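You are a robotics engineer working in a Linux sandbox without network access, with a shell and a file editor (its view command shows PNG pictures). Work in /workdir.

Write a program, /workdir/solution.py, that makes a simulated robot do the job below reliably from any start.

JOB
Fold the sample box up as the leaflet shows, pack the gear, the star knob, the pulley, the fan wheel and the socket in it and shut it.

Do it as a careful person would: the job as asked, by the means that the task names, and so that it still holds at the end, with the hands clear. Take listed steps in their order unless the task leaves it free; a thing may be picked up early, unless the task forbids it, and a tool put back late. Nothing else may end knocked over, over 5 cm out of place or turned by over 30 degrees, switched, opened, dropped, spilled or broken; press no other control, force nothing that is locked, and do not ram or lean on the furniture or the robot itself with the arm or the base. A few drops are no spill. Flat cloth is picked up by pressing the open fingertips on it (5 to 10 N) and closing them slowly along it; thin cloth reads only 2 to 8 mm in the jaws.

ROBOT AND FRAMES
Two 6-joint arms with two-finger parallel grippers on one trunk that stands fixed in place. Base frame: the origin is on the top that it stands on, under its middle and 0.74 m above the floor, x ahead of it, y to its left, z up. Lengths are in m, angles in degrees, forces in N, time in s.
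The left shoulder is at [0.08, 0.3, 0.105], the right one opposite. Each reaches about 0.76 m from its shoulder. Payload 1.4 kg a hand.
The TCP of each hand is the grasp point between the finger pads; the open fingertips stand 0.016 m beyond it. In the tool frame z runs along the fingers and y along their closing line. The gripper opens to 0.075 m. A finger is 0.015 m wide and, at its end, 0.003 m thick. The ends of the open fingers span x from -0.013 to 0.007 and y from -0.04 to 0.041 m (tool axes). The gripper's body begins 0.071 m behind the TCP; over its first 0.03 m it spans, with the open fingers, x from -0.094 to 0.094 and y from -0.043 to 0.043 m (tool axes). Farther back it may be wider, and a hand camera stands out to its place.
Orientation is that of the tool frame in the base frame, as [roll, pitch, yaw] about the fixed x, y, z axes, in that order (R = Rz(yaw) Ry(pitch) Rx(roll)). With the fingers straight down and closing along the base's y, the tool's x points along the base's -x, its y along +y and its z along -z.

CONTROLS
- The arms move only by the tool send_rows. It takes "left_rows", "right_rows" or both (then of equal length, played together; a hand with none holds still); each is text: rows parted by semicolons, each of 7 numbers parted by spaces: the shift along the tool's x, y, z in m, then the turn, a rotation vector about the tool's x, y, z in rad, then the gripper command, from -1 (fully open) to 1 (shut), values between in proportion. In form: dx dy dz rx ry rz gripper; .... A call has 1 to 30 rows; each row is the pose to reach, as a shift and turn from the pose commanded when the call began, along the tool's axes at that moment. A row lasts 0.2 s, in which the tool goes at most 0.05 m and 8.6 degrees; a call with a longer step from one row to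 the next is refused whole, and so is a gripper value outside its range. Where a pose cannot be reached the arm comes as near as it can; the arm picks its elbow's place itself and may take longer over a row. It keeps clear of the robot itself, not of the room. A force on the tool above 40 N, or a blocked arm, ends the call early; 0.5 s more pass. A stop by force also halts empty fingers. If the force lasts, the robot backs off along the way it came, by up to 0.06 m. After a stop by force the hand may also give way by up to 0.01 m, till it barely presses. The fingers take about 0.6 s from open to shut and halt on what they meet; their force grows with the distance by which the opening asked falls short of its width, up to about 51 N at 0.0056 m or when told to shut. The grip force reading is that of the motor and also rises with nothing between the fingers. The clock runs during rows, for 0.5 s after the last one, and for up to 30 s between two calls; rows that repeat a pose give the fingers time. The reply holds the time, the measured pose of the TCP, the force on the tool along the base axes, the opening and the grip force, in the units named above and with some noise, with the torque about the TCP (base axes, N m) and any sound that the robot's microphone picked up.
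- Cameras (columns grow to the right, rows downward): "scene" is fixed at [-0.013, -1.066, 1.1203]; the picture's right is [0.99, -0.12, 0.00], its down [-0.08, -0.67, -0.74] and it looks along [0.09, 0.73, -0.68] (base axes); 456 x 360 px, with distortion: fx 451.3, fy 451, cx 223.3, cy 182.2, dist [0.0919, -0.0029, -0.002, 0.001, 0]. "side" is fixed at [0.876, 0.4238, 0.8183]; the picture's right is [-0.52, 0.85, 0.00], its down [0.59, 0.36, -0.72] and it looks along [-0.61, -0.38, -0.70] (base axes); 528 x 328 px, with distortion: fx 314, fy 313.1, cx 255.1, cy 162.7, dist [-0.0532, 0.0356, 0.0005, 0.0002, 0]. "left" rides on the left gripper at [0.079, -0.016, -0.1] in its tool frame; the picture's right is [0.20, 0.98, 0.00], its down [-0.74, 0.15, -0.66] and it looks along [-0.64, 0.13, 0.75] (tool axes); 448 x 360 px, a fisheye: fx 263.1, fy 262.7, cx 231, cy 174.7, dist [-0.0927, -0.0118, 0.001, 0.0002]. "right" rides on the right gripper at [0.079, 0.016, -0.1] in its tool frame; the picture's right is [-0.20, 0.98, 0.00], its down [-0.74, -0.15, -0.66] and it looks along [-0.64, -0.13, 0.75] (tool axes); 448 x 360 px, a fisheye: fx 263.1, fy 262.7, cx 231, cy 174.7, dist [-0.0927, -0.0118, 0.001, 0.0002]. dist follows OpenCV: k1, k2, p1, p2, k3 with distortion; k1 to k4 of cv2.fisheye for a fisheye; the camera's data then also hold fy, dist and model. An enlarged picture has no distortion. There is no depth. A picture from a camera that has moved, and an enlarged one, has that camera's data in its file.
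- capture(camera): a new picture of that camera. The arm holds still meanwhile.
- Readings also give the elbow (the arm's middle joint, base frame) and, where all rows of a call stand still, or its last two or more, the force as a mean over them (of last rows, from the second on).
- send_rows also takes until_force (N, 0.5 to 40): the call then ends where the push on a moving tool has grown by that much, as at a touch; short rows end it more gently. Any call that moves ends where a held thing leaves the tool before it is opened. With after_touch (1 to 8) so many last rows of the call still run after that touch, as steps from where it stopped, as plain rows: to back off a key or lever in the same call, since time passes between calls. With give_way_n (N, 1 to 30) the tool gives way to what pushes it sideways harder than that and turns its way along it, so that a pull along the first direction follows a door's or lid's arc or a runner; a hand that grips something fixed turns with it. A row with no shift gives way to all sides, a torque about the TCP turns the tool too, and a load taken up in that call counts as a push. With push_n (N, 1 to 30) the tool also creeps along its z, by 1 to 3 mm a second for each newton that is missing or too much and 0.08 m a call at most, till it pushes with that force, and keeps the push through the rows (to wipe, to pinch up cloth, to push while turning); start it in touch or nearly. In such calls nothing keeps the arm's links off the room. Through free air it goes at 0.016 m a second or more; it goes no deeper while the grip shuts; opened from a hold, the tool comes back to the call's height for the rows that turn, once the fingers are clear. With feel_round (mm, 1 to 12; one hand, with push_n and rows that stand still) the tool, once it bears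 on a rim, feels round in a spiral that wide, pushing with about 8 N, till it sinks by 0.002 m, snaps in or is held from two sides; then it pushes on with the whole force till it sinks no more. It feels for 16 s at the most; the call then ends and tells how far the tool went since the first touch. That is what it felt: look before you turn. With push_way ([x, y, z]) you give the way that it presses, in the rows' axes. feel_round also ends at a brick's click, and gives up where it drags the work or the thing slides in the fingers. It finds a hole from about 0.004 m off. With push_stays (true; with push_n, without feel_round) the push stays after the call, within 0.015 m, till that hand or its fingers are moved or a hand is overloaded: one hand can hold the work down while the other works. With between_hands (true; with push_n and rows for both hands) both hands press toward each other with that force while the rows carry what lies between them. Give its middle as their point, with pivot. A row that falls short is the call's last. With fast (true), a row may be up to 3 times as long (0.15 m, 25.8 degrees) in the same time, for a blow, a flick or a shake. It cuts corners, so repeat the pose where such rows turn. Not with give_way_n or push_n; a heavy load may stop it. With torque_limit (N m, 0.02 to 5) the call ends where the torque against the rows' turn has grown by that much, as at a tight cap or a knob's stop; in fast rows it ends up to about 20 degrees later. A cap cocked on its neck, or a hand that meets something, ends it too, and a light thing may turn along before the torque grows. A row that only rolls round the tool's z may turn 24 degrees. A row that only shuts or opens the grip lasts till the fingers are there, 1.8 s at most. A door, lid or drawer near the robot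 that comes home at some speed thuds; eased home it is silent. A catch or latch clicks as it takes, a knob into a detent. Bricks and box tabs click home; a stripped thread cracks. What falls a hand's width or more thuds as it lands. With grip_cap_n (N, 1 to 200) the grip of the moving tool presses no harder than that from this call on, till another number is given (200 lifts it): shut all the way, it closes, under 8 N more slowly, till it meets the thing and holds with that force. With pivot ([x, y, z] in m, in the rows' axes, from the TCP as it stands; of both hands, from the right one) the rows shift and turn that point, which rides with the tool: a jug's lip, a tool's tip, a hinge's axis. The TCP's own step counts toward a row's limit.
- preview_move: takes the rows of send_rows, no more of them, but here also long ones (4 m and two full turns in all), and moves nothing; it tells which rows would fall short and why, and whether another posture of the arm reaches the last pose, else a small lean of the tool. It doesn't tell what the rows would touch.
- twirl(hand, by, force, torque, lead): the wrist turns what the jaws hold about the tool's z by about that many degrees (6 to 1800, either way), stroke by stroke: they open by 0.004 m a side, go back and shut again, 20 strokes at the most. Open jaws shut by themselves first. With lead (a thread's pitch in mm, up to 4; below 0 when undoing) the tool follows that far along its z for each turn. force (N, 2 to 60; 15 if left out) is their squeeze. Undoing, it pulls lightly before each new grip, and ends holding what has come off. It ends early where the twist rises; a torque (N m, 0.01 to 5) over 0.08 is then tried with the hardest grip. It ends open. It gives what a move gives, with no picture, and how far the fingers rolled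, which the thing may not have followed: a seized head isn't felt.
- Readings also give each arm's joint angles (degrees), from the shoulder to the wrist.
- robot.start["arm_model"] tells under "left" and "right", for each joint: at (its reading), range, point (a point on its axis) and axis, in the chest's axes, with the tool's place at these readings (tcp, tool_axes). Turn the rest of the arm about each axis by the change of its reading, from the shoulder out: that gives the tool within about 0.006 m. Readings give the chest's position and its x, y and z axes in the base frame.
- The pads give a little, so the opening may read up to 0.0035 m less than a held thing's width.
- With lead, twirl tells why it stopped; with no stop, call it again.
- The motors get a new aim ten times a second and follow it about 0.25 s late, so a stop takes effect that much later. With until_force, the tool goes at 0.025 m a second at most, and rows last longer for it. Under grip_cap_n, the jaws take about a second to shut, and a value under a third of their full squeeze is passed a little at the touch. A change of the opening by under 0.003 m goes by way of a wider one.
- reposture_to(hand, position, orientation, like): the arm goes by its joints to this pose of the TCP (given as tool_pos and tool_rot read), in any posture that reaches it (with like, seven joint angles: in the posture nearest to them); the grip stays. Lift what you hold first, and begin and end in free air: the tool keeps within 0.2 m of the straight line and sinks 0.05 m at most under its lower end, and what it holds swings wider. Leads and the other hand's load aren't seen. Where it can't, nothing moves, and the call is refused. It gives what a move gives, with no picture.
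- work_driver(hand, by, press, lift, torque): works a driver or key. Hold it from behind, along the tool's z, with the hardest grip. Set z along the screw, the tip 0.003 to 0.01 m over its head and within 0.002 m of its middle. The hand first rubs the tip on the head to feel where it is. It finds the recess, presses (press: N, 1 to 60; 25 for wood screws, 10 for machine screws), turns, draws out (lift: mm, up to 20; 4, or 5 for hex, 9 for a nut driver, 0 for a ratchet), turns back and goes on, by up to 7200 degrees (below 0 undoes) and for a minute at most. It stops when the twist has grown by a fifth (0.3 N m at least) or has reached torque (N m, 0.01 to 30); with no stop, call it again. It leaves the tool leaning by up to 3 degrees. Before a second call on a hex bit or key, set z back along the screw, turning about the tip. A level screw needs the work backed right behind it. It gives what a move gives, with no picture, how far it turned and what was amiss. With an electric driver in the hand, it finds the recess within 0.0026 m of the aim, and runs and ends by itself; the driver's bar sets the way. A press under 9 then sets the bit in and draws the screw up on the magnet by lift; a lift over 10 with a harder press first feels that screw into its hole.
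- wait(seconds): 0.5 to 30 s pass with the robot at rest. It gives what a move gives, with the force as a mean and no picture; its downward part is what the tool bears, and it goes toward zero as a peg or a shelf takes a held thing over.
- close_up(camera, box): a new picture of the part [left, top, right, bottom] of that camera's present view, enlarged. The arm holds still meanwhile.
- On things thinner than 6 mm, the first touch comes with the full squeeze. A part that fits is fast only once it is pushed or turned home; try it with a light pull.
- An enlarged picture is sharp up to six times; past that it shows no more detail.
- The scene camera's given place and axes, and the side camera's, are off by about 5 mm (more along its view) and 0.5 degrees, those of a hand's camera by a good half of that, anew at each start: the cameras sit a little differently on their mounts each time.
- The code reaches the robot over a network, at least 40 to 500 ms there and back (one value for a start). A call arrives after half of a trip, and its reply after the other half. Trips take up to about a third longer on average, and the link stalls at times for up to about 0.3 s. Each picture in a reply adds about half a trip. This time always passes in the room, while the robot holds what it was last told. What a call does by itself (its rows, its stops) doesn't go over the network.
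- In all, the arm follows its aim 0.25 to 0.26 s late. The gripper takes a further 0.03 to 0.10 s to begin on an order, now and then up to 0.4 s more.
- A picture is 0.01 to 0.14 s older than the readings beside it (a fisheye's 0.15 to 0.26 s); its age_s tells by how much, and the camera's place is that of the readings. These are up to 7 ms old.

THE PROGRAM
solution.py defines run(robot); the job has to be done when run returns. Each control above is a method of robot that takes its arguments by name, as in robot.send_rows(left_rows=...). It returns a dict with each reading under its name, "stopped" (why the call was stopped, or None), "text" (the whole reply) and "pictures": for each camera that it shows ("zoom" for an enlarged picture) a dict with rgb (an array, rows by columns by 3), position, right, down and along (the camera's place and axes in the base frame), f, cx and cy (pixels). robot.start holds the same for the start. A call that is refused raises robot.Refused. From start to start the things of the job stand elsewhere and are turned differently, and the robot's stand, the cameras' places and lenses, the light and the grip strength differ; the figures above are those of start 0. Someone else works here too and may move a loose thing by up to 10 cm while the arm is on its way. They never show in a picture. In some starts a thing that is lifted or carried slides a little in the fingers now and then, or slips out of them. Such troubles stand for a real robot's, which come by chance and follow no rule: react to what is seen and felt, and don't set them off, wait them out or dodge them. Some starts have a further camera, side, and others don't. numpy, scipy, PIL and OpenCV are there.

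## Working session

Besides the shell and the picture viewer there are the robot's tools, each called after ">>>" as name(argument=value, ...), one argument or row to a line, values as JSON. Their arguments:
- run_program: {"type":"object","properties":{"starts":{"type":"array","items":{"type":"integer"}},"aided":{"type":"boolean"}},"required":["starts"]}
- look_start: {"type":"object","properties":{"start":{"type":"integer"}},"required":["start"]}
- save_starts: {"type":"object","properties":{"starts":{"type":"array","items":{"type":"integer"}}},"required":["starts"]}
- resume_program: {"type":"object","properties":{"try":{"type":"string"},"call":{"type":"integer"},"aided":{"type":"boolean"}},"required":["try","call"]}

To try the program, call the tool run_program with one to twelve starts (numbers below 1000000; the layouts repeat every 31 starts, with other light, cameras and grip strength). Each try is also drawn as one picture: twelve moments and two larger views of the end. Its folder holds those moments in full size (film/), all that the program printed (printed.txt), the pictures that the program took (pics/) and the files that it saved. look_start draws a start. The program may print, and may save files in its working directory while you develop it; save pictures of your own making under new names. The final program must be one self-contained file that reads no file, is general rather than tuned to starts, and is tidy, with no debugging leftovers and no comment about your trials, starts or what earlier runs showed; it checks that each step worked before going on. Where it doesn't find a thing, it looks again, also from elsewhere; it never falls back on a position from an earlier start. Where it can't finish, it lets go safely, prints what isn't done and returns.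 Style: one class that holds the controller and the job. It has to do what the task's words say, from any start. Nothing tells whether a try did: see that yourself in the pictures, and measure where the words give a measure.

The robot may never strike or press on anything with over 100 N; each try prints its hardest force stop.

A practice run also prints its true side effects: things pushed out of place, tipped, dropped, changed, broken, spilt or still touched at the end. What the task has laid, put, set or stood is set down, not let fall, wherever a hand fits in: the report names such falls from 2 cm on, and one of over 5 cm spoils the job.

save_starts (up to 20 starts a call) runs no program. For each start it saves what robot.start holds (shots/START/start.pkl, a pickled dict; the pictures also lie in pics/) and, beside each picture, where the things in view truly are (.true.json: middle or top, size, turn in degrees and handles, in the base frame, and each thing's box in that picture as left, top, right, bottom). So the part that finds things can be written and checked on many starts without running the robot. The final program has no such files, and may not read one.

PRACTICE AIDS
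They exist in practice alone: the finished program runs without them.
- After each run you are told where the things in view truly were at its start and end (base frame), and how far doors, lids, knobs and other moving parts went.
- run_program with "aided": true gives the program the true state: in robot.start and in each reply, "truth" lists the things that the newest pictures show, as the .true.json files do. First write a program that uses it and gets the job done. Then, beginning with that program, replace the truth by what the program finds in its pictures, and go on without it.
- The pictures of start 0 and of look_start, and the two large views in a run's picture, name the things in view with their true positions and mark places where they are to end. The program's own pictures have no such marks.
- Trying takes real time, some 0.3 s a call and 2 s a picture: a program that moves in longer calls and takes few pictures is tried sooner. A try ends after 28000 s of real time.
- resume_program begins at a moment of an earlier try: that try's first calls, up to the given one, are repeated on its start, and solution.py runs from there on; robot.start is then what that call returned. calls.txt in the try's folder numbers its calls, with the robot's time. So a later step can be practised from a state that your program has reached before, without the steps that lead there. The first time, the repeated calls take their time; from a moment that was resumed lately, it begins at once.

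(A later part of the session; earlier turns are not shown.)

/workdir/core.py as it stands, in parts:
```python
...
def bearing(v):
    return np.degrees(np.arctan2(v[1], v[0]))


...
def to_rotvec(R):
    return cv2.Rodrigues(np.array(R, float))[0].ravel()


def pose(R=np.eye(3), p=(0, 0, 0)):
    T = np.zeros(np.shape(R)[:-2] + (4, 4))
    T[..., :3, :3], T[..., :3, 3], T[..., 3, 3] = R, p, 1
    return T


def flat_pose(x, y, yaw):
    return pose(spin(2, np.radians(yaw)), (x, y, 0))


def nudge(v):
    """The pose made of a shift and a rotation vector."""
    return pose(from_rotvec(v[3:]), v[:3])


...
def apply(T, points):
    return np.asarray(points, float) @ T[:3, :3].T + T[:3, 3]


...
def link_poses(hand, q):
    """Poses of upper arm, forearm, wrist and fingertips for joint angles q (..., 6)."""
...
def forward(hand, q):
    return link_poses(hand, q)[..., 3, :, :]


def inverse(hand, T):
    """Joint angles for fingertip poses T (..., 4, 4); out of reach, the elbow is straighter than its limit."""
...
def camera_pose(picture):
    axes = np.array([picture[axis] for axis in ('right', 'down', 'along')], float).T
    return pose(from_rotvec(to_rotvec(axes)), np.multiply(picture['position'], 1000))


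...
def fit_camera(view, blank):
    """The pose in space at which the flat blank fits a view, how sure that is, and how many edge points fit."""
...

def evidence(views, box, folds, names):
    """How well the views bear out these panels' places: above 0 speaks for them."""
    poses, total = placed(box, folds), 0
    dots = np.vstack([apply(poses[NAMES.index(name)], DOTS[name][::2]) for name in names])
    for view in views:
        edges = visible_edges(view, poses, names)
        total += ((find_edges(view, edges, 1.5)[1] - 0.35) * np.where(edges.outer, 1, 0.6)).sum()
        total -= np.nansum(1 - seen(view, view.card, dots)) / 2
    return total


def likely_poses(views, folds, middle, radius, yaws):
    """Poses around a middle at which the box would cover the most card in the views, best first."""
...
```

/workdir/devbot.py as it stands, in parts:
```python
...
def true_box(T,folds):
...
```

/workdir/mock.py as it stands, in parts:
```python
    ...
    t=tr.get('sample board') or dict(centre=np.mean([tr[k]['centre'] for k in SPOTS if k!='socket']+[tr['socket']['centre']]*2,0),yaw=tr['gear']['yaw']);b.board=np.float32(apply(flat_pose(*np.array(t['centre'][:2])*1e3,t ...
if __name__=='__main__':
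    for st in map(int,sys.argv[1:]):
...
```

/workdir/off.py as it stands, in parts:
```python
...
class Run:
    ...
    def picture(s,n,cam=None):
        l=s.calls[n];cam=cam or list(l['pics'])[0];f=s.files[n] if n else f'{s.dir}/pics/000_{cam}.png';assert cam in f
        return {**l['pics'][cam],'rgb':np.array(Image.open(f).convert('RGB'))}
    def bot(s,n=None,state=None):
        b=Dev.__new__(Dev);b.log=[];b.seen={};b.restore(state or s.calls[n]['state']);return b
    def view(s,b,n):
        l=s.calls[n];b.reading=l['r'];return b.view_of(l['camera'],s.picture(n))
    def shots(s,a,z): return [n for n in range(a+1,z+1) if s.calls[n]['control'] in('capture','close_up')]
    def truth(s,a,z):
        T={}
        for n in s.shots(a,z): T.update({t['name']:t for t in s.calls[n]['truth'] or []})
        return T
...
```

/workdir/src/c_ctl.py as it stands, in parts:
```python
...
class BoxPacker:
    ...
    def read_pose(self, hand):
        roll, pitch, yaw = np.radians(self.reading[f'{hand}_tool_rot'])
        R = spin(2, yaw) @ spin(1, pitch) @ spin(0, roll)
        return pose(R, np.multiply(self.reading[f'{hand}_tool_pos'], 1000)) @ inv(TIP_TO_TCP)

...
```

View /workdir/v/a.png

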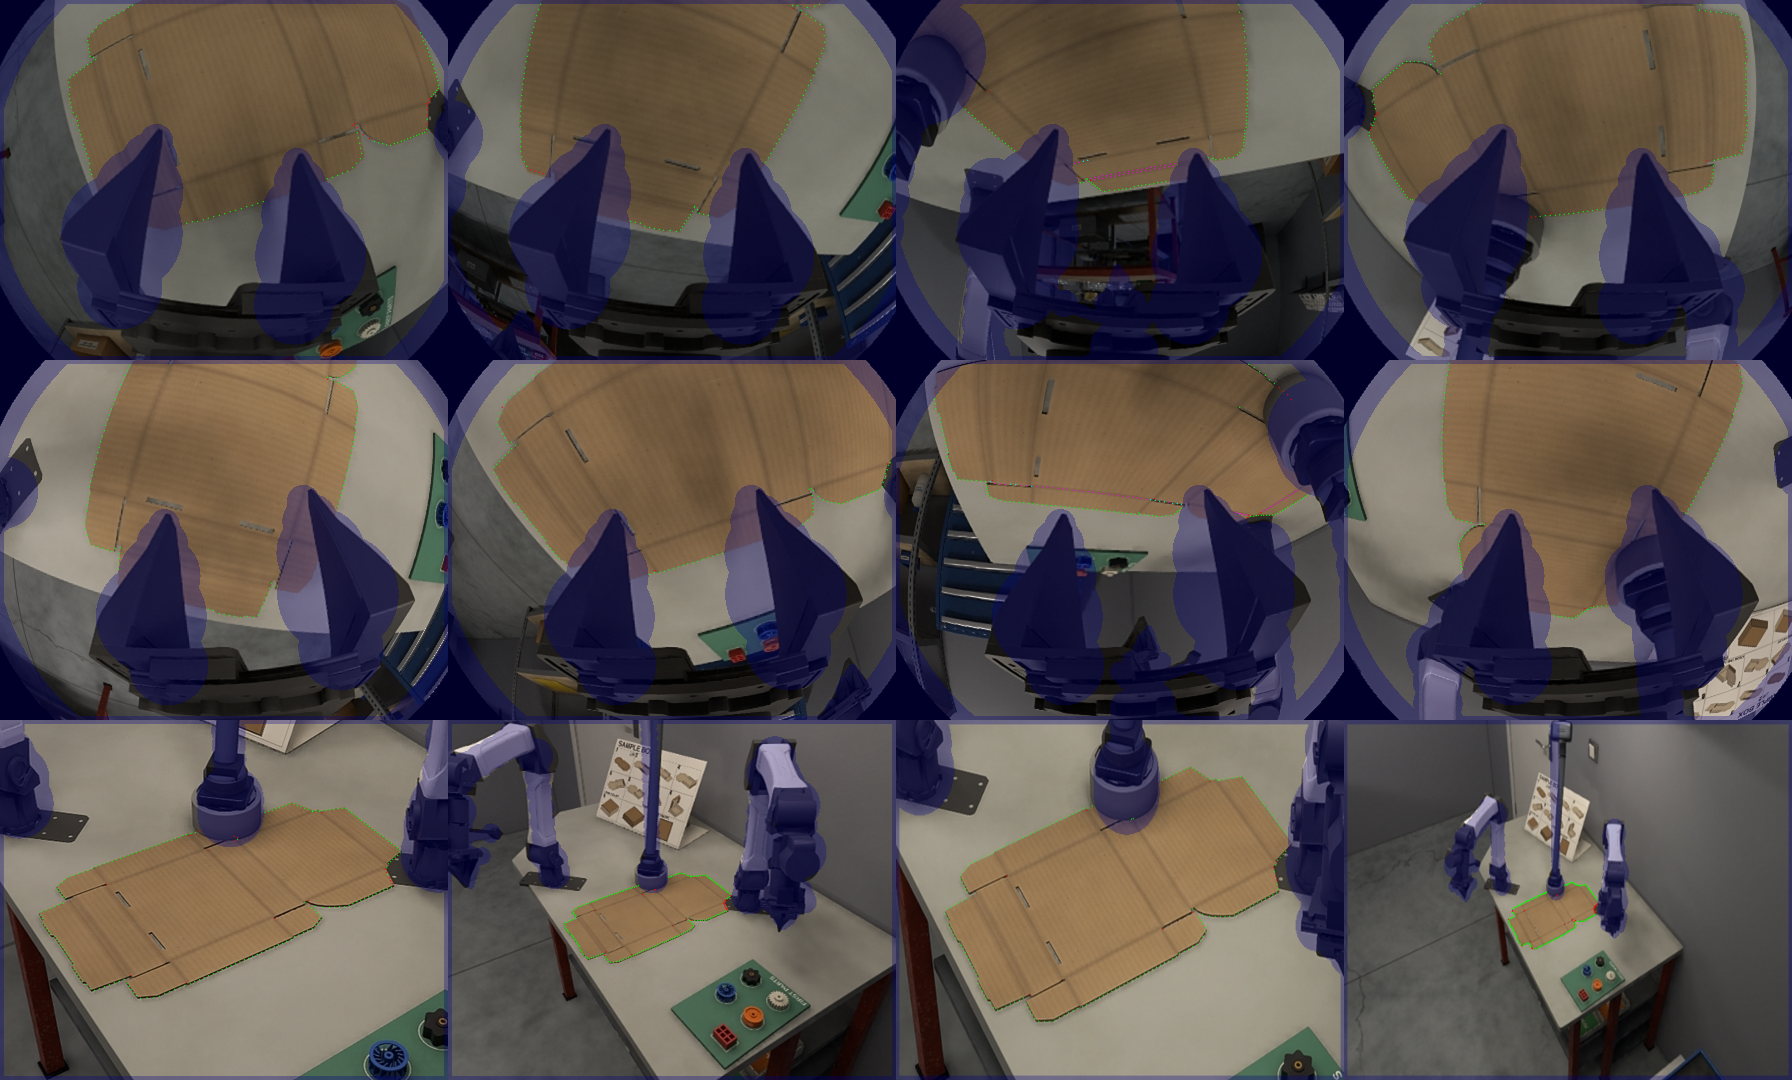

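```bash
cd /workdir; cat > t11.py <<'EOF'
from off import *
out={}
for d in sorted(glob.glob('runs/049_*')):
    R=Run(d[5:]);b=R.bot(1);T=R.truth(0,max(R.calls));tb=true_box(T,b.folds)[0];S=[]
    last={h:inverse(h,b.read_pose(h)) for h in HANDS}
    for n in R.shots(0,max(R.calls)):
        cam=R.calls[n]['camera']
        if cam not in HANDS: continue
        v=R.view(b,n)
        g=likely_poses([v], b.folds, tb[:3, 3], 64, bearing(tb[:, 0]) + np.arange(-9, 10, 3))
        fits=[fit_camera(v,x) for x in g[:2]+[tb]];bl,info,cnt=max(fits,key=lambda f:f[2])
        q=inverse(cam,b.read_pose(cam));b.reading=R.calls[n-1]['r'];q0=inverse(cam,b.read_pose(cam))
        if cnt>40: S.append(dict(n=n,hand=cam,q=q,blank=inv(v.pose)@bl,info=info,cnt=cnt,prev=last[cam],settle=q-q0,age=v.picture['age_s'],jr=R.calls[n]['r'][cam+'_joint angles']))
        last[cam]=q
    out[d[5:]]=dict(S=S,mounts=b.mounts,box=tb)
    print(d,len(S),'settle deg',np.degrees(np.abs([s['settle'] for s in S]).max(0)).round(2).tolist(),'age',S[0]['age'])
pickle.dump(out,open('sight.pkl','wb'))
EOF
python3 t11.py; python3 -c "
import pickle,json
s=pickle.load(open('/workdir/shots/1/start.pkl','rb'));print(json.dumps(s['arm_model']['left'])[:1500])"
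```

```text
runs/049_start31 24 settle deg [0.0, 0.0, 0.0, 0.0, 0.0, 0.0] age 0.192
runs/049_start33 24 settle deg [0.0, 0.0, 0.0, 0.0, 0.0, 0.0] age 0.188
runs/049_start34 20 settle deg [0.0, 0.0, 0.0, 0.0, 0.0, 0.0] age 0.229
runs/049_start38 8 settle deg [0.0, 0.0, 0.0, 0.0, 0.0, 0.0] age 0.198
runs/049_start49 10 settle deg [0.0, 0.0, 0.0, 0.0, 0.0, 0.0] age 0.188
runs/049_start53 15 settle deg [0.0, 0.0, 0.0, 0.0, 0.0, 0.0] age 0.188
runs/049_start54 6 settle deg [0.0, 0.0, 0.0, 0.0, 0.0, 0.0] age 0.2
runs/049_start61 15 settle deg [0.0, 0.0, 0.0, 0.0, 0.0, 0.0] age 0.231
{"at": [0.23, 25.01, 0.0, 72.13, 82.75, 89.84, 0.38], "range": [[-148.0, 173.0], [-88.0, 118.0], [0.0, 0.0], [2.0, 175.0], [-88.0, 88.0], [2.0, 178.0], [-118.0, 118.0]], "point": [[0.06, 0.3, -0.0409], [0.08, 0.2999, 0.0], [0.08, 0.2999, 0.0], [0.1916, 0.2994, 0.2393], [0.4422, 0.2984, 0.2684], [0.4818, 0.2983, 0.1945], [0.4424, 0.2983, 0.1591]], "axis": [[0.0, 0.0, -1.0], [0.0041, 1.0, 0.0], [0.0, 0.0, 0.0], [0.0041, 1.0, 0.0], [0.0041, 1.0, 0.0], [1.0, -0.0041, 0.002], [-0.002, 0.0028, 1.0]], "slides": [false, false, false, false, false, false, false], "tcp": [0.3986, 0.2979, 0.028], "tool_axes": [[-1.0, -0.0025, -0.002], [-0.0025, 1.0, -0.0028], [0.002, -0.0028, -1.0]]}
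```

```bash
cd /workdir; python3 - <<'EOF'
s=open('t11.py').read()
s=s.replace("q=inverse(cam,b.read_pose(cam));b.reading","q=inverse(cam,camera_pose(v.picture)@inv(b.mounts[cam]));b.reading")
open('t11.py','w').write(s)
EOF
python3 t11.py; cat > t12.py <<'EOF'
from off import *
D=pickle.load(open('sight.pkl','rb'))
np.set_printoptions(formatter={'float_kind':lambda v:'%5.1f'%v},linewidth=220)
# compare repeats of the same posture
for name in ('049_start31','049_start34'):
    d=D[name];print(name)
    for s in sorted(d['S'],key=lambda s:(s['hand'],round(np.degrees(s['q'][5])/15))):
        T=d['box']@inv(s['blank'])@inv(d['mounts'][s['hand']]);dq=np.degrees(inverse(s['hand'],T)-s['q'])
        print(s['n'],s['hand'][0],np.degrees(s['q']),'dq',dq,'from',np.sign(s['q']-s['prev']).astype(int),'settle',np.degrees(s['settle']))
EOF
python3 t12.py
```

```text
runs/049_start31 24 settle deg [0.31, 0.48, 0.67, 0.2, 0.25, 0.3] age 0.192
runs/049_start33 24 settle deg [0.33, 0.32, 0.44, 0.21, 0.17, 0.32] age 0.188
runs/049_start34 20 settle deg [0.52, 0.56, 0.65, 0.32, 0.22, 0.59] age 0.229
runs/049_start38 8 settle deg [0.44, 0.38, 0.43, 0.28, 0.29, 0.47] age 0.198
runs/049_start49 10 settle deg [0.34, 0.61, 0.74, 0.2, 0.15, 0.39] age 0.188
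runs/049_start53 15 settle deg [0.27, 0.34, 0.39, 0.26, 0.1, 0.29] age 0.188
runs/049_start54 6 settle deg [0.89, 0.12, 0.17, 0.1, 0.07, 0.88] age 0.2
runs/049_start61 15 settle deg [0.15, 0.24, 0.46, 0.25, 0.08, 0.19] age 0.231
049_start31
9 l [ 73.9  14.0  89.4  76.6  90.0 -88.8] dq [ -3.5   0.7   0.3   2.9   0.2  -3.0] from [ 1  1 -1  1 -1 -1] settle [  0.0  -0.5   0.7   0.0  -0.0   0.1]
33 l [ 74.2  15.0  88.0  77.2  89.9 -88.8] dq [ -3.5   0.7   0.3   2.8   0.2  -3.0] from [ 1  1 -1  1 -1 -1] settle [  0.1  -0.3   0.4   0.2   0.1   0.1]
57 l [ 74.3  15.2  87.5  77.4  89.9 -88.3] dq [ -3.5   0.7   0.3   2.9   0.2  -3.0] from [ 1  1 -1  1 -1 -1] settle [  0.0  -0.5   0.6   0.0   0.0   0.0]
7 l [ 69.6 -13.6 121.7  45.5  91.0  -8.2] dq [ -2.9  -0.0   1.0   3.1   0.0  -2.2] from [ 1 -1  1 -1  1 -1] settle [  0.1  -0.2   0.1   0.2  -0.1   0.0]
31 l [ 69.5 -12.6 121.2  45.0  90.7  -8.5] dq [ -2.8   0.2   0.9   3.1  -0.1  -2.4] from [ 1 -1  1 -1  1 -1] settle [  0.1  -0.2   0.2   0.1  -0.1   0.1]
55 l [ 69.7 -12.5 121.0  45.4  91.0  -8.2] dq [ -2.9   0.2   0.9   3.1  -0.0  -2.4] from [ 1 -1  1 -1  1 -1] settle [  0.2  -0.2   0.1   0.2  -0.1   0.2]
5 l [ 64.7  23.2  78.9  78.0  89.7  27.1] dq [ -3.1   1.2  -0.9   3.5  -0.3  -2.9] from [ 1  1 -1 -1  1 -1] settle [  0.0  -0.1   0.1  -0.0  -0.1   0.0]
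29 l [ 65.1  23.9  78.1  78.3  89.7  27.3] dq [ -3.0   1.2  -0.9   3.6  -0.3  -2.9] from [ 1  1 -1 -1  1 -1] settle [  0.1  -0.1   0.2  -0.0  -0.1   0.0]
53 l [ 65.0  23.9  77.9  78.3  89.8  27.2] dq [ -3.0   1.2  -0.9   3.6  -0.3  -2.9] from [ 1  1 -1 -1  1 -1] settle [  0.0  -0.1   0.2  -0.0  -0.1   0.1]
3 l [ 40.5  21.3  85.7  80.8  64.4  52.1] dq [ -2.2   1.6  -1.6   4.0   0.2  -2.2] from [ 1 -1  1  1 -1  1] settle [ -0.1  -0.0   0.1  -0.0  -0.0  -0.0]
27 l [ 40.7  21.7  85.6  80.3  64.2  52.1] dq [ -2.3   1.6  -1.6   4.1   0.1  -2.2] from [-1  1 -1  1 -1  1] settle [ -0.1  -0.2   0.2  -0.1   0.0  -0.0]
51 l [ 41.0  22.0  84.7  81.1  64.2  52.4] dq [ -2.2   1.5  -1.5   3.8   0.2  -2.2] from [-1  1 -1  1 -1  1] settle [ -0.1   0.0  -0.1   0.2   0.0  -0.0]
18 r [ 72.5   8.3  95.8  75.7  90.1 -88.0] dq [  1.4   1.1  -0.2  -2.6  -1.6   2.2] from [ 1  1 -1  1 -1 -1] settle [  0.3  -0.2   0.1  -0.2   0.0   0.3]
42 r [ 72.2   7.5  97.0  75.2  90.2 -87.8] dq [  1.5   1.0  -0.1  -2.7  -1.6   2.2] from [ 1  1 -1  1 -1 -1] settle [  0.3  -0.2   0.2  -0.2  -0.0   0.3]
66 r [ 72.4   7.4  96.9  75.2  90.2 -87.8] dq [  1.4   1.1  -0.2  -2.6  -1.6   2.2] from [ 1  1 -1  1 -1 -1] settle [  0.2  -0.0  -0.0  -0.0  -0.0   0.2]
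16 r [ 67.5 -19.9 126.3  47.0  90.7  -8.2] dq [  1.5  -1.0   1.8  -3.2  -1.0   1.4] from [ 1 -1  1 -1  1 -1] settle [  0.3   0.1  -0.2   0.0   0.3   0.3]
40 r [ 67.0 -20.5 126.8  47.3  90.4  -8.1] dq [  1.8  -1.0   1.6  -3.0  -0.8   1.7] from [ 1 -1  1 -1  1 -1] settle [  0.2   0.1  -0.1  -0.0   0.2   0.2]
64 r [ 67.1 -20.5 126.6  47.4  90.5  -8.2] dq [  1.7  -1.0   1.7  -3.1  -0.8   1.7] from [ 1 -1  1 -1  1 -1] settle [  0.3  -0.0  -0.1   0.0   0.2   0.2]
14 r [ 62.4  16.6  87.7  75.6  89.9  26.9] dq [  1.6  -0.7   2.4  -3.8  -1.1   3.0] from [ 1  1 -1 -1  1 -1] settle [  0.1   0.1  -0.2   0.1   0.0   0.1]
38 r [ 62.2  16.1  88.8  75.1  90.1  27.1] dq [  1.6  -0.6   2.2  -3.6  -1.1   3.1] from [ 1  1 -1 -1  1 -1] settle [  0.0  -0.0  -0.0  -0.0  -0.0   0.0]
62 r [ 62.0  16.0  88.5  75.5  89.8  26.7] dq [  1.7  -0.5   2.1  -3.6  -1.0   3.3] from [ 1  1 -1 -1  1 -1] settle [  0.0   0.1  -0.1   0.0  -0.0  -0.1]
12 r [ 36.1  16.2  93.0  79.7  64.6  49.5] dq [  0.8  -2.2   3.1  -4.1  -2.1   2.1] from [ 1  1 -1  1 -1  1] settle [  0.0   0.0   0.1  -0.1  -0.1  -0.0]
36 r [ 35.8  15.3  94.0  79.5  64.5  49.5] dq [  0.8  -2.4   3.3  -4.3  -2.0   2.1] from [-1  1 -1  1 -1  1] settle [ -0.0  -0.0   0.1  -0.1  -0.1  -0.1]
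60 r [ 35.5  15.6  93.4  80.1  64.7  49.0] dq [  0.7  -2.4   3.4  -4.2  -2.0   2.1] from [-1  1 -1  1 -1  1] settle [  0.1   0.0   0.1  -0.1  -0.1  -0.1]
049_start34
11 l [ 65.2   7.2  97.5  75.7  90.2 -87.5] dq [ -0.0  -1.3   2.6  -1.0   0.5   2.3] from [-1 -1  1 -1 -1 -1] settle [  0.5   0.4  -0.4   0.2   0.1   0.6]
39 l [ 65.6   8.4  95.9  75.8  90.2 -87.7] dq [ -0.1  -1.1   2.5  -0.9   0.5   2.4] from [-1 -1  1 -1 -1 -1] settle [  0.5   0.3  -0.3   0.2   0.1   0.6]
7 l [ 59.9 -21.3 126.9  48.2  90.9  -8.0] dq [  0.0   0.1   0.6   0.0   0.9   2.4] from [ 1 -1  1 -1  1 -1] settle [  0.3   0.4  -0.4   0.1   0.1   0.3]
9 l [ 86.0  16.9  91.0  80.8 115.4 -20.6] dq [  0.6   1.2   0.1   0.5   0.8   3.8] from [ 1  1 -1  1  1 -1] settle [  0.2   0.6  -0.6   0.3  -0.1   0.3]
35 l [ 60.2 -19.7 126.0  47.5  90.7  -8.3] dq [  0.6  -0.5   1.0   0.0   1.3   2.8] from [ 1 -1  1 -1  1 -1] settle [  0.3   0.4  -0.4   0.2   0.1   0.3]
37 l [ 86.5  18.2  89.5  80.8 115.6 -21.2] dq [  0.1   1.9  -0.7   0.8   0.6   3.4] from [ 1  1 -1  1  1 -1] settle [  0.2   0.5  -0.5   0.2  -0.0   0.3]
5 l [ 54.4  15.2  89.7  75.4  89.8  26.6] dq [  0.1  -0.9   1.8  -0.9   0.9   2.5] from [ 1  1 -1 -1  1 -1] settle [  0.0   0.2  -0.3   0.1   0.0   0.1]
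33 l [ 55.1  16.4  88.1  75.5  89.7  26.9] dq [  0.2  -0.8   1.7  -0.9   1.0   2.6] from [ 1  1 -1 -1  1 -1] settle [  0.1   0.2  -0.1   0.1  -0.0   0.1]
3 l [ 27.6  14.8  94.5  80.1  64.9  48.8] dq [ -2.0  -1.3   3.0  -2.1  -0.5  -0.1] from [ 1 -1  1 -1 -1  1] settle [  0.0  -0.1   0.3  -0.2  -0.0   0.1]
31 l [ 29.0  15.3  94.3  79.2  64.6  49.4] dq [ -2.0  -1.3   3.0  -2.0  -0.6  -0.1] from [-1  1 -1  1 -1  1] settle [  0.0  -0.3   0.4  -0.3   0.0   0.2]
22 r [ 70.2  23.5  76.2  79.9  90.1 -89.1] dq [ -0.3   0.9   0.4   2.5   2.7   0.4] from [-1 -1  1 -1 -1 -1] settle [ -0.0  -0.4   0.4  -0.2   0.1  -0.1]
50 r [ 69.5  21.7  79.0  78.9  90.1 -89.4] dq [ -0.3   0.8   0.4   2.4   2.7   0.4] from [-1 -1  1 -1 -1 -1] settle [ -0.1  -0.4   0.5  -0.3   0.0  -0.2]
20 r [ 87.9  30.8  71.0  83.8 116.5 -26.5] dq [ -0.2   0.4   2.6   0.2   2.9   0.8] from [ 1  1 -1  1  1 -1] settle [  0.1  -0.4   0.5  -0.3   0.2   0.0]
48 r [ 87.9  29.8  72.4  83.9 116.5 -25.9] dq [ -0.3   0.2   2.8   0.1   2.8   0.7] from [ 1  1 -1  1  1 -1] settle [  0.1  -0.3   0.4  -0.2   0.2   0.1]
18 r [ 65.9  -5.1 114.6  44.1  90.9  -8.7] dq [ -0.6   1.7   0.1   1.6   2.0  -0.1] from [ 1 -1  1 -1  1 -1] settle [  0.1  -0.3   0.2  -0.0   0.2   0.1]
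46 r [ 65.5  -6.3 115.8  44.1  91.0  -8.6] dq [ -0.6   1.7   0.2   1.5   1.9  -0.2] from [ 1 -1  1 -1  1 -1] settle [  0.0  -0.3   0.2   0.1   0.1  -0.0]
16 r [ 62.0  32.7  64.4  82.9  89.9  27.4] dq [ -0.0   3.6  -4.3   4.4   2.6   0.9] from [ 1  1 -1 -1  1 -1] settle [  0.1  -0.1   0.1  -0.0   0.2   0.1]
44 r [ 61.3  31.3  66.5  82.3  89.8  27.4] dq [  0.2   3.6  -4.2   4.4   2.7   1.1] from [ 1  1 -1  1  1 -1] settle [  0.0  -0.1  -0.0   0.1   0.1  -0.0]
14 r [ 39.9  29.1  74.4  82.9  63.9  54.8] dq [  0.3   4.0  -5.6   4.8   2.8   1.2] from [ 1  1 -1  1 -1  1] settle [  0.0   0.1  -0.3   0.2   0.1  -0.1]
42 r [ 39.2  26.9  77.8  81.8  63.8  54.5] dq [  0.3   3.7  -5.0   4.4   2.8   1.2] from [-1  1  1  1 -1  1] settle [ -0.0   0.1  -0.3   0.2  -0.0  -0.1]
```

```bash
cd /workdir; cat > t12.py <<'EOF'
from off import *
D=pickle.load(open('sight.pkl','rb'))
np.set_printoptions(formatter={'float_kind':lambda v:'%5.1f'%v},linewidth=220)
MASS=np.array([1.5,1.0,.8,.9]);COM=np.array([(130,0,0),(130,0,55),(50,0,10),(-30,0,-120)],float)
def grav(h,q):
    def U(q):
        L=link_poses(h,q);return sum(m*9.81*apply(L[i],c)[2]/1e3 for i,(m,c) in enumerate(zip(MASS,COM)))
    return np.array([-(U(q+1e-4*e)-U(q))/1e-4 for e in np.eye(6)])
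def fit(d,lag=0.5,comp=np.zeros(6),back=np.zeros(6),fix=False,show=False,first=99,mp=2.):
    S=d['S'][:first]
    for s in S:
        if 'tau' not in s: s['tau']=grav(s['hand'],s['q']);s['W']=np.linalg.cholesky(inv(4*inv(s['info']+np.diag(np.repeat([1e-3,10],3)))+np.diag(np.repeat([.4,.002],3)**2))).T
    e=[.02]*3+[.035]*3;doubt=np.r_[e,e,[.5,.5,.3] if fix else [20,20,3],np.repeat([mp,.005],3),np.repeat([mp,.005],3)]
    def un(x): return dict(zip(HANDS,x[:12].reshape(2,6))),d['box']@flat_pose(*x[12:15]),{h:d['mounts'][h]@nudge(v) for h,v in zip(HANDS,x[15:].reshape(2,6))}
    def f(z,raw=False):
        o,box,m=un(z*doubt);r=[z]
        for s in S:
            h=s['hand'];q=s['q']-lag*s['settle']+o[h]+comp*s['tau']+back*np.tanh(s['tau']/.05)
            M=inv(forward(h,q)@m[h]@s['blank'])@box;v=np.r_[M[:3,3],to_rotvec(M[:3,:3])];r.append(v*np.repeat([1,57],3) if raw else s['W']@v)
        return np.concatenate(r)
    r=least_squares(f,np.zeros(len(doubt)));x=r.x*doubt
    if show:
        print('  off',np.degrees(x[:12]),'box',x[12:15],'mount',x[15:]*np.tile(np.repeat([1,57],3),2),'mis',np.linalg.norm(r.fun[len(doubt):].reshape(-1,6),axis=1)[:10])
    return r.fun
if __name__=='__main__':
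  for lag in (0,.5,1):
    print('lag',lag,[round((fit(d,lag,fix=True)**2).sum()/len(d['S']),1) for d in D.values()])
  for n,d in D.items(): print(n);fit(d,.5,fix=True,show=True);fit(d,.5,show=True)
EOF
python3 t12.py
```

```text
lag 0 [np.float64(12.4), np.float64(33.2), np.float64(14.5), np.float64(7.1), np.float64(22.6), np.float64(31.8), np.float64(3.4), np.float64(5.9)]
lag 0.5 [np.float64(11.9), np.float64(34.2), np.float64(14.6), np.float64(7.6), np.float64(21.5), np.float64(30.4), np.float64(3.5), np.float64(5.9)]
lag 1 [np.float64(11.6), np.float64(35.3), np.float64(14.9), np.float64(8.2), np.float64(20.6), np.float64(29.2), np.float64(3.7), np.float64(5.9)]
049_start31
  off [ -3.6  -0.1   1.7   2.2  -0.1  -1.5   1.0   0.6  -0.1  -2.4  -2.1   0.2] box [  2.5   1.7   1.7] mount [ -0.7   1.1  -2.8   0.3  -0.1   0.0   0.2  -2.5   0.2  -0.0  -0.2  -0.2] mis [  1.8   3.6   2.5   1.9   2.6   4.2   3.0   2.7   1.7   3.0]
  off [ -4.1  -0.7   2.5   2.0  -0.1  -1.0   1.2   1.1  -0.7  -2.5  -2.1  -0.6] box [  5.9   3.8   2.7] mount [ -0.3   1.5  -2.4   0.3  -0.1  -0.1   0.4  -2.5   0.4   0.1  -0.2  -0.2] mis [  1.6   1.8   2.7   1.7   2.2   3.3   1.9   2.1   1.5   1.6]
049_start33
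  off [  2.9  -0.8   1.6  -6.5  -0.1   2.3  -2.0   0.2   0.5   0.7  -0.5  -3.3] box [  1.3  -7.6  -2.5] mount [ -2.4   5.1  -4.3   0.3   0.2   0.2   4.0  -0.9  -2.0  -0.0  -0.0  -0.3] mis [  5.7   6.1   6.7   4.0   2.6   2.5   2.8   2.9   5.0   5.9]
  off [  2.5   0.2  -0.6  -5.7   0.2   1.1  -3.4   0.3   0.5   0.8  -0.4  -3.9] box [  4.8 -16.9  -3.3] mount [ -2.7   1.0  -1.4   0.4   0.0   0.2   3.8  -0.8  -2.5  -0.1   0.1  -0.3] mis [  3.7   3.9   1.5   2.6   1.8   2.2   1.8   2.1   2.5   3.9]
049_start34
  off [ -0.4  -0.8   1.7  -0.9   0.4   1.2  -1.4   0.0   1.4   1.3   1.9   0.3] box [ -2.1   0.0  -0.8] mount [ -1.6   3.4   2.4   0.4  -0.3  -0.2   7.4   2.5   1.1   0.7  -0.2  -0.6] mis [  3.3   2.1   2.1   2.9   2.8   4.3   3.2   3.2   4.7   3.3]
  off [  0.3  -0.7   1.6  -0.9   0.4   1.2  -1.3   0.0   1.6   1.5   1.9   1.0] box [ -5.4   1.3  -1.4] mount [ -1.5   3.1   2.6   0.4  -0.3  -0.2   7.4   2.6   0.1   0.5  -0.2  -0.6] mis [  3.4   2.0   2.2   3.0   2.8   3.8   3.3   1.8   3.9   3.3]
049_start38
  off [ -1.8   0.4   0.9   1.1   1.2   0.2   0.8   0.6  -0.6  -0.4   1.6   0.6] box [ -0.0   0.0   0.5] mount [ -0.2   2.5   5.5   0.1   0.0   0.0   4.6   0.9  -4.2   0.2   0.2  -0.1] mis [  1.4   2.4   2.1   1.9   1.9   1.6   2.2   2.3]
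  off [ -1.8   0.2   1.2   1.1   1.1   0.7   1.0   0.6  -0.6  -0.4   1.6   0.2] box [ -0.2   0.8   1.0] mount [  0.3   2.5   5.7   0.1   0.0  -0.0   4.5   0.9  -4.4   0.2   0.2  -0.1] mis [  1.5   2.1   2.0   1.9   1.9   1.6   1.6   2.0]
049_start49
  off [ -0.1  -0.0   0.7  -1.6  -0.7  -2.7   1.6  -0.2   0.6  -3.3   1.2   1.9] box [  2.3  -0.1   0.5] mount [  1.0   1.9   1.4   0.1   0.3   0.2   5.4  -2.2   0.5  -0.2  -0.1  -0.3] mis [  3.9   5.2   4.4   2.8   3.8   2.5   4.1   6.3   3.9   2.4]
  off [ -1.4   0.3  -0.1  -1.4  -0.5  -3.7   0.7   0.2  -0.2  -3.3   1.5   0.8] box [ 11.4  -0.7   0.8] mount [  0.4   0.2   2.1   0.0   0.2   0.3   5.0  -3.1   2.0   0.0   0.1  -0.2] mis [  2.9   4.0   3.0   2.5   3.8   2.9   1.8   3.1   2.0   1.9]
049_start53
  off [ -0.1   0.5  -0.4   0.6   2.7  -5.3   2.1  -0.1   0.7  -3.5   0.8   3.4] box [  0.8   3.4   0.4] mount [ -1.2  -0.4   6.5   0.5  -0.2   0.0   1.7   0.3   0.3  -0.4   0.1   0.1] mis [  5.5   5.1   5.5   4.9   5.0   5.3   3.9   4.9   4.9   5.7]
  off [ -1.6  -0.0   0.9   0.2   2.8  -5.6   2.2   1.5  -1.4  -3.4   0.4   2.5] box [  7.5  10.5   1.7] mount [ -1.5   1.1   4.3   0.2  -0.2   0.1   1.6   0.2  -0.3  -0.0   0.0  -0.0] mis [  4.2   4.8   3.1   3.8   4.6   5.1   3.2   3.6   4.8   2.9]
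049_start54
  off [ -1.5   0.4   0.9   0.8  -0.7  -5.7   0.0  -0.0  -0.0  -0.0  -0.0   0.0] box [ -0.1   0.2   0.2] mount [ -0.5   0.2   0.9  -0.3  -0.5  -0.2   0.0   0.0   0.0   0.0   0.0   0.0] mis [  0.9   0.7   1.1   1.0   0.9   0.7]
  off [  0.3   0.2   1.0   0.8  -1.0  -1.8  -0.0  -0.0  -0.0   0.0  -0.0  -0.0] box [  2.1   5.6   2.4] mount [  1.1   0.6   1.2  -0.3  -0.2  -0.2   0.0   0.0   0.0   0.0   0.0   0.0] mis [  0.9   0.8   1.1   1.1   0.8   0.8]
049_start61
  off [ -0.3   0.3   0.6  -0.2  -0.3   0.6  -1.3  -1.1   1.5  -1.2  -2.1   0.1] box [  0.1  -0.5   0.3] mount [  0.1  -0.6  -0.2  -0.0   0.0  -0.0   0.5   3.7  -1.2   0.2  -0.1  -0.1] mis [  0.2   2.9   2.6   2.2   2.1   0.3   2.7   2.3   2.7   2.1]
  off [ -0.5   0.2   0.7  -0.2  -0.1   1.0  -1.2  -0.4   0.1  -0.5  -1.9  -0.4] box [  1.9  -3.2   1.0] mount [  0.1  -0.7  -0.3  -0.0   0.0  -0.0   0.9   1.2   0.9   0.2  -0.1  -0.1] mis [  0.2   2.7   2.4   2.3   2.3   0.3   2.5   2.0   2.6   2.4]
```

```bash
cd /workdir; cat > t13.py <<'EOF'
from t12 import *
def prep(d):
    for s in d['S']:
        s['tau']=grav(s['hand'],s['q']);s['W']=np.linalg.cholesky(inv(4*inv(s['info']+np.diag(np.repeat([1e-3,10],3)))+np.diag(np.repeat([.4,.002],3)**2))).T
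FEAT=dict(off=(lambda s:np.ones(6),[.02]*3+[.035]*3),comp=(lambda s:s['tau'],[.002]*3+[.02]*3),play=(lambda s:np.tanh(s['tau']/.05),[.01]*6),
  dirn=(lambda s:np.sign(s['q']-s['prev']),[.01]*6),gain=(lambda s:s['q']-np.radians([55,10,90,70,90,0]),[.02]*6),sin=(lambda s:np.sin(s['q']),[.02]*6),cos=(lambda s:np.cos(s['q']),[.02]*6),
  sin2=(lambda s:np.sin(2*s['q']),[.02]*6),cos2=(lambda s:np.cos(2*s['q']),[.02]*6))
def fit2(d,feats,extra=(),show=False,first=12):
    S=d['S'][:first];nf=len(feats)
    doubt=np.r_[np.concatenate([FEAT[f][1]*2 for f in feats]),[.5,.5,.3],np.repeat([2.5,.005],3),np.repeat([2.5,.005],3),np.tile(np.repeat([3,.01],3),2)*('base' in extra)+1e-9,np.tile(np.repeat([3,.02],3),2)*('tool' in extra)+1e-9,[.02*('scale' in extra)+1e-9]]
    F=[np.array([FEAT[f][0](s) for f in feats]) for s in S]
    def f(z):
        x=z*doubt;c=x[:12*nf].reshape(nf,2,6);y=x[12*nf:];box=d['box']@flat_pose(*y[:3]);r=[z]
        m={h:nudge(t)@d['mounts'][h]@nudge(v) for h,v,t in zip(HANDS,y[3:15].reshape(2,6),y[27:39].reshape(2,6))};base={h:pose(p=FOOT[h])@nudge(v)@pose(p=-FOOT[h]) for h,v in zip(HANDS,y[15:27].reshape(2,6))}
        for s,Fs in zip(S,F):
            h=s['hand'];q=s['q']-.5*s['settle']+(c[:,HANDS.index(h)]*Fs).sum(0);bl=s['blank'].copy();bl[:3,3]*=1+y[39]
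            M=inv(base[h]@forward(h,q)@m[h]@bl)@box;r.append(s['W']@np.r_[M[:3,3],to_rotvec(M[:3,:3])])
        return np.concatenate(r)
    r=least_squares(f,np.zeros(len(doubt)),max_nfev=6);x=r.x*doubt
    ev=(r.fun**2).sum()+np.linalg.slogdet(r.jac.T@r.jac)[1]
    if show:
        for k,f in enumerate(feats): print('   ',f,np.degrees(x[12*k:12*k+12]))
        y=x[12*nf:];print('    box',y[:3],'mount',y[3:15]*np.tile(np.repeat([1,57],3),2))
        if extra: print('    base',y[15:27]*np.tile(np.repeat([1,57],3),2),'tool',y[27:39]*np.tile(np.repeat([1,57],3),2),'scale%',y[39]*100)
    return (r.fun[len(doubt):]**2).sum()/len(S),ev
for d in D.values(): prep(d)
if __name__=='__main__':
  for feats,extra in [(['off'],()),(['off','comp'],()),(['off','play'],()),(['off','dirn'],()),(['off','gain'],()),(['off','sin','cos'],()),(['off'],('base',)),(['off'],('tool',)),(['off'],('scale',))]:
    r=np.array([fit2(d,feats,extra) for d in D.values()]);print(feats,extra,r[:,0],'evidence',r[:,1].round(),r[:,1].sum().round())
EOF
time python3 t13.py
```

```text
['off'] () [  9.4  31.1  11.2   3.7  16.7  22.6   0.8   4.8] evidence [264.0 711.0 276.0 147.0 311.0 459.0  66.0 155.0] 2388.0
['off', 'comp'] () [  6.0  15.3   6.5   2.8  14.8  11.8   0.7   2.5] evidence [227.0 480.0 229.0 153.0 305.0 306.0  66.0 138.0] 1903.0
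['off', 'play'] () [  8.4  30.1   9.0   3.3  16.1  16.9   0.8   1.8] evidence [260.0 705.0 261.0 152.0 318.0 394.0  68.0 138.0] 2296.0
['off', 'dirn'] () [  6.0  19.8   6.2   2.7  10.3   9.1   0.2   1.8] evidence [252.0 574.0 262.0 172.0 291.0 285.0  84.0 164.0] 2084.0
['off', 'gain'] () [  3.6  12.6   5.9   1.9  12.5   8.7   0.2   2.6] evidence [210.0 438.0 239.0 161.0 303.0 274.0  67.0 148.0] 1839.0
['off', 'sin', 'cos'] () [  3.2  10.6   5.3   1.7  10.4   6.8   0.2   1.5] evidence [208.0 414.0 239.0 164.0 295.0 257.0  66.0 138.0] 1782.0
['off'] ('base',) [  3.4   5.4   4.9   2.1   5.1   7.6   0.7   3.5] evidence [188.0 259.0 207.0 141.0 199.0 248.0  64.0 147.0] 1454.0
['off'] ('tool',) [  9.4  31.1  10.3   3.3  16.5  21.8   0.6   4.7] evidence [274.0 715.0 265.0 151.0 316.0 450.0  65.0 161.0] 2398.0
['off'] ('scale',) [  9.1  31.1  11.1   3.7  16.7  22.8   0.7   4.4] evidence [261.0 702.0 278.0 149.0 313.0 461.0  63.0 152.0] 2378.0
real	0m30.024s
user	0m29.670s
sys	0m0.058s
```

```bash
cd /workdir; cat > t14.py <<'EOF'
from t13 import *
for n,d in D.items():
    l=Run(n).calls[0]['r'];print(n,l['chest position'],l['chest axes']);fit2(d,['off'],('base',),True)
for feats,extra in [(['off','comp'],('base',)),(['off','play'],('base',)),(['off','dirn'],('base',)),(['off','gain'],('base',)),(['off'],('base','tool')),(['off'],('base','scale'))]:
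    r=np.array([fit2(d,feats,extra) for d in D.values()]);print(feats,extra,r[:,0],'evidence',r[:,1].round(),r[:,1].sum().round())
for st in (0,2,18,22): 
    s=pickle.load(open(f'/workdir/shots/{st}/start.pkl','rb'));print(st,[s['arm_model'][h]['point'][0] for h in HANDS],[s['arm_model'][h]['axis'][0] for h in HANDS])
EOF
time python3 t14.py
```

```text
049_start31 [-0.0001, 0.0001, 0.1052] [[1.0, 0.0, 0.0], [0.0, 1.0, 0.0], [0.0, 0.0, 1.0]]
    off [ -1.7  -0.4   2.3   2.0  -0.0  -1.3   0.0   1.3  -0.5  -2.6  -2.7   0.5]
    box [  0.1   0.2   0.5] mount [ -0.8   1.4  -2.9   0.2  -0.1  -0.0  -1.8  -1.9   0.3  -0.0  -0.2  -0.1]
    base [  7.8  -2.7   0.5  -0.1  -0.1   0.4  -5.6  -2.9  -0.6  -0.1  -1.0   0.0] tool [  0.0   0.0   0.0   0.0   0.0   0.0   0.0   0.0   0.0   0.0   0.0   0.0] scale% 0.0
049_start33 [-0.0001, -0.0001, 0.1051] [[1.0, 0.0, 0.0], [0.0, 1.0, 0.0], [0.0, 0.0, 1.0]]
    off [  0.5   0.4  -1.0  -5.1  -0.1   1.9  -0.7  -0.1   0.7   0.8  -0.7  -4.0]
    box [  0.3  -0.5  -0.7] mount [ -1.3   1.8  -2.1   0.4   0.0   0.0   3.1  -0.7  -2.4  -0.2   0.1  -0.1]
    base [-20.2   3.2  -4.2   0.3  -0.9  -0.1   2.2   3.1   0.2  -0.4  -0.3  -0.2] tool [  0.0   0.0   0.0   0.0   0.0   0.0   0.0   0.0   0.0   0.0   0.0   0.0] scale% 0.0
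049_start34 [-0.0, 0.0002, 0.105] [[1.0, 0.0, 0.0], [0.0, 1.0, 0.0], [0.0, 0.0, 1.0]]
    off [ -0.9   0.1   0.9  -0.2   0.4   0.8  -0.6   0.3   1.5   1.9   1.5   0.6]
    box [ -0.2   0.1  -0.5] mount [ -1.9   3.8   1.1   0.3  -0.3  -0.2   4.5   1.7  -0.5   0.1   0.0  -0.1]
    base [ -2.0  -0.6  -5.2  -0.7  -0.5   0.2   7.7   4.1  -1.3  -0.2  -1.1  -0.1] tool [  0.0   0.0   0.0   0.0   0.0   0.0   0.0   0.0   0.0   0.0   0.0   0.0] scale% 0.0
049_start38 [-0.0001, 0.0, 0.105] [[1.0, 0.0, 0.0], [0.0, 1.0, 0.0], [0.0, 0.0, 1.0]]
    off [ -1.1   0.1   1.1   1.3   1.2   0.3   0.4   0.5  -0.2  -0.7   1.2   0.6]
    box [ -0.0   0.0   0.1] mount [ -0.1   2.9   5.6   0.1   0.0   0.0   4.0   1.0  -4.5   0.1   0.2   0.0]
    base [  2.8  -0.5  -0.9   0.1  -0.1   0.3  -1.1   0.9   0.6  -0.2  -0.6   0.1] tool [  0.0   0.0   0.0   0.0   0.0   0.0   0.0   0.0   0.0   0.0   0.0   0.0] scale% 0.0
049_start49 [0.0, 0.0, 0.1049] [[1.0, 0.0, 0.0], [0.0, 1.0, 0.0], [0.0, 0.0, 1.0]]
    off [ -0.4   0.2   0.3  -1.3  -0.8  -3.5   0.5  -0.3  -0.1  -3.0   1.1   1.5]
    box [  0.4  -0.1   0.2] mount [  1.5   1.2   1.2  -0.1   0.1   0.2   4.4  -2.7   1.7  -0.0  -0.0  -0.2]
    base [ -5.3  -1.1  -3.3   0.1  -1.0   0.1  -9.3  -0.2  -2.5  -0.4  -0.6   0.1] tool [  0.0   0.0   0.0   0.0   0.0   0.0   0.0   0.0   0.0   0.0   0.0   0.0] scale% 0.0
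049_start53 [0.0, 0.0, 0.1051] [[1.0, 0.0, 0.0], [0.0, 1.0, 0.0], [0.0, 0.0, 1.0]]
    off [ -0.2   0.3   0.2   1.1   2.6  -5.9   0.9   0.2   0.3  -3.5   0.1   3.1]
    box [  0.2   0.3   0.0] mount [ -1.0   1.7   2.8   0.0  -0.2   0.0   1.6  -0.2  -0.2  -0.3   0.0   0.1]
    base [  3.9  -9.6  -6.6   0.1  -1.1   0.1  -5.0  -1.9  -1.7  -0.4  -1.2   0.2] tool [  0.0   0.0   0.0   0.0   0.0   0.0   0.0   0.0   0.0   0.0   0.0   0.0] scale% 0.0
049_start54 [-0.0001, -0.0001, 0.1049] [[1.0, 0.0, 0.0], [0.0, 1.0, 0.0], [0.0, 0.0, 1.0]]
    off [ -0.2   0.0   0.8   1.1  -0.8  -4.5  -0.0   0.0   0.0  -0.0  -0.0   0.0]
    box [ -0.0   0.1   0.1] mount [ -0.0   0.5   1.2  -0.3  -0.4  -0.2   0.0   0.0   0.0  -0.0   0.0   0.0]
    base [  4.2   0.0  -0.9   0.1   0.0   0.0   0.0   0.0   0.0   0.0   0.0   0.0] tool [  0.0   0.0   0.0   0.0   0.0   0.0   0.0   0.0   0.0   0.0   0.0   0.0] scale% 0.0
049_start61 [-0.0001, 0.0001, 0.105] [[1.0, 0.0, 0.0], [0.0, 1.0, 0.0], [0.0, 0.0, 1.0]]
    off [ -0.2   0.3   0.4  -0.1  -0.3   0.5  -1.4  -0.1  -0.2  -0.1  -2.0  -0.3]
    box [ -0.0  -0.1   0.2] mount [  0.0  -0.6  -0.1  -0.0   0.0  -0.0   0.1   2.8  -0.6   0.3  -0.0  -0.0]
    base [ -0.1   0.5  -0.7   0.0   0.1   0.0  -3.7   0.6  -5.0   0.5  -0.4  -0.4] tool [  0.0   0.0   0.0   0.0   0.0   0.0   0.0   0.0   0.0   0.0   0.0   0.0] scale% 0.0
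['off', 'comp'] ('base',) [  2.9   4.1   3.2   1.8   4.4   5.6   0.7   2.0] evidence [187.0 250.0 193.0 150.0 207.0 224.0  64.0 135.0] 1410.0
['off', 'play'] ('base',) [  2.9   4.8   3.3   1.8   4.1   5.4   0.7   1.4] evidence [191.0 262.0 199.0 147.0 202.0 226.0  66.0 132.0] 1425.0
['off', 'dirn'] ('base',) [  2.7   4.3   2.3   1.7   3.9   4.3   0.2   1.3] evidence [216.0 283.0 220.0 169.0 228.0 226.0  82.0 164.0] 1588.0
['off', 'gain'] ('base',) [  2.0   3.8   2.8   1.2   3.7   4.3   0.2   1.7] evidence [190.0 260.0 207.0 160.0 219.0 217.0  65.0 141.0] 1458.0
['off'] ('base', 'tool') [  3.4   5.3   4.7   1.8   5.0   7.5   0.6   3.3] evidence [201.0 266.0 213.0 147.0 209.0 254.0  65.0 153.0] 1509.0
['off'] ('base', 'scale') [  3.3   5.5   4.9   2.1   5.2   7.6   0.7   3.2] evidence [189.0 261.0 209.0 143.0 201.0 250.0  64.0 146.0] 1462.0
0 [[0.06, 0.3, -0.0409], [0.06, -0.3, -0.0409]] [[0.0, 0.0, -1.0], [0.0, 0.0, 1.0]]
2 [[0.06, 0.3, -0.0409], [0.06, -0.3, -0.0409]] [[0.0, 0.0, -1.0], [0.0, 0.0, 1.0]]
18 [[0.06, 0.3, -0.0409], [0.06, -0.3, -0.0409]] [[0.0, 0.0, -1.0], [0.0, 0.0, 1.0]]
22 [[0.06, 0.3, -0.0409], [0.06, -0.3, -0.0409]] [[0.0, 0.0, -1.0], [0.0, 0.0, 1.0]]
real	0m22.569s
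user	0m22.457s
sys	0m0.053s
```

```bash
cd /workdir; cat > t15.py <<'EOF'
from t13 import *
for n in ('049_start33','049_start53','049_start31'):
    R=Run(n);b=R.bot(1)
    for k in (0,2,4,6,8,10,13,15):
        b.reading=R.calls[k]['r'];o=''
        for h in HANDS:
            j=np.radians(np.delete(b.reading[h+'_joint angles'],2));T=b.read_pose(h);o+='%s %s  '%(np.degrees(inverse(h,T)-j),(forward(h,j)-T)[:3,3])
        print(n,k,o)
EOF
python3 t15.py
```

```text
049_start33 0 [ -0.0   0.1   0.0  -0.1  -0.0  -0.0] [ -0.3  -0.3   0.4]  [ -0.0   0.0  -0.0   0.0   0.0  -0.0] [ -0.1   0.1  -0.1]  
049_start33 2 [ -0.0  -0.1   0.1  -0.1   0.1  -0.0] [ -0.1  -0.3   0.2]  [ -0.0  -0.0   0.1  -0.1  -0.0  -0.0] [  0.0   0.0   0.2]  
049_start33 4 [  0.0  -0.1   0.1  -0.1  -0.0   0.0] [  0.3   0.0   0.1]  [ -0.0  -0.1  -0.0  -0.1  -0.0  -0.0] [ -0.2   0.1  -0.4]  
049_start33 6 [  0.1   0.0  -0.0  -0.0   0.1   0.1] [ -0.0   0.2  -0.0]  [ -0.0   0.0   0.0  -0.1  -0.0  -0.0] [ -0.3   0.1   0.2]  
049_start33 8 [  0.1  -0.0   0.1  -0.1   0.1  -0.1] [  0.0  -0.0   0.1]  [ -0.0   0.0   0.0  -0.1  -0.0  -0.1] [ -0.2   0.1   0.2]  
049_start33 10 [ -0.0  -0.1   0.0  -0.1  -0.0  -0.0] [ -0.1   0.2  -0.1]  [  0.0   0.0   0.0  -0.1  -0.0  -0.0] [ -0.3   0.0   0.2]  
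049_start33 13 [ -0.0   0.1  -0.1  -0.0   0.0   0.0] [ -0.3  -0.3   0.0]  [  0.0   0.0  -0.1   0.1  -0.1  -0.1] [  0.2   0.0  -0.3]  
049_start33 15 [  0.0   0.1  -0.1  -0.0   0.0   0.1] [ -0.4  -0.1   0.0]  [ -0.0  -0.0   0.1  -0.1  -0.0   0.0] [ -0.2  -0.2   0.2]  
049_start53 0 [ -0.0   0.1  -0.1   0.1  -0.0  -0.0] [ -0.0  -0.0  -0.1]  [ -0.1  -0.0   0.1  -0.1   0.0   0.0] [  0.1   0.4   0.5]  
049_start53 2 [  0.0   0.0   0.1  -0.0   0.1   0.1] [  0.1  -0.0   0.4]  [  0.0   0.1  -0.0  -0.1   0.0   0.1] [ -0.4   0.1   0.3]  
049_start53 4 [ -0.0  -0.0   0.0  -0.1  -0.0  -0.0] [ -0.3   0.2   0.1]  [  0.0   0.1  -0.0  -0.1   0.0   0.1] [ -0.4  -0.0   0.3]  
049_start53 6 [ -0.0   0.1  -0.1   0.0   0.1   0.0] [ -0.2  -0.1   0.1]  [  0.0   0.1  -0.0  -0.1   0.0  -0.0] [ -0.4  -0.1   0.3]  
049_start53 8 [  0.1   0.0   0.0  -0.0   0.1  -0.0] [  0.2   0.2   0.0]  [  0.0   0.1   0.0  -0.1   0.0  -0.0] [ -0.3   0.0   0.3]  
049_start53 10 [ -0.0  -0.0   0.1  -0.1  -0.0  -0.0] [  0.1  -0.1   0.3]  [  0.0   0.1   0.0  -0.1   0.0  -0.0] [ -0.3  -0.1   0.3]  
049_start53 13 [  0.1  -0.1   0.0  -0.0   0.0   0.0] [ -0.2   0.4  -0.1]  [  0.0   0.0  -0.1   0.1  -0.0   0.0] [  0.2  -0.3  -0.5]  
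049_start53 15 [  0.1  -0.1   0.0  -0.0   0.0   0.0] [ -0.2   0.4  -0.1]  [ -0.0   0.0   0.1  -0.0   0.0  -0.0] [ -0.0   0.3   0.6]  
049_start31 0 [ -0.1   0.1  -0.0  -0.1   0.0  -0.1] [ -0.3  -0.6   0.4]  [ -0.0   0.0  -0.0  -0.0  -0.0  -0.0] [ -0.2  -0.0   0.2]  
049_start31 2 [ -0.0   0.0   0.0  -0.0   0.0  -0.1] [ -0.1   0.0   0.2]  [ -0.0  -0.1   0.0  -0.1  -0.0   0.0] [ -0.0  -0.0  -0.1]  
049_start31 4 [  0.0  -0.0   0.1  -0.0   0.0   0.0] [  0.2  -0.2   0.3]  [ -0.0   0.0   0.0  -0.1  -0.0   0.0] [ -0.1  -0.0   0.3]  
049_start31 6 [  0.0  -0.0   0.0  -0.1   0.0   0.1] [ -0.0   0.2  -0.0]  [ -0.0   0.0   0.1  -0.1  -0.0   0.0] [ -0.1  -0.0   0.4]  
049_start31 8 [  0.1   0.1   0.0   0.0   0.0   0.1] [  0.3   0.0   0.5]  [ -0.0   0.0   0.1  -0.1  -0.0   0.0] [  0.0  -0.0   0.4]  
049_start31 10 [ -0.0   0.0  -0.0  -0.0   0.0  -0.1] [ -0.1  -0.3  -0.1]  [ -0.0  -0.0   0.1  -0.1  -0.0  -0.0] [  0.0  -0.1   0.4]  
049_start31 13 [  0.0   0.0  -0.1  -0.0   0.0  -0.0] [ -0.2  -0.2  -0.2]  [  0.0  -0.0   0.1  -0.1   0.0   0.0] [  0.3   0.2   0.4]  
049_start31 15 [  0.0   0.0  -0.1  -0.0   0.0  -0.0] [ -0.2  -0.2  -0.2]  [ -0.0  -0.1   0.0  -0.1  -0.1  -0.1] [  0.0  -0.1  -0.1]  
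```

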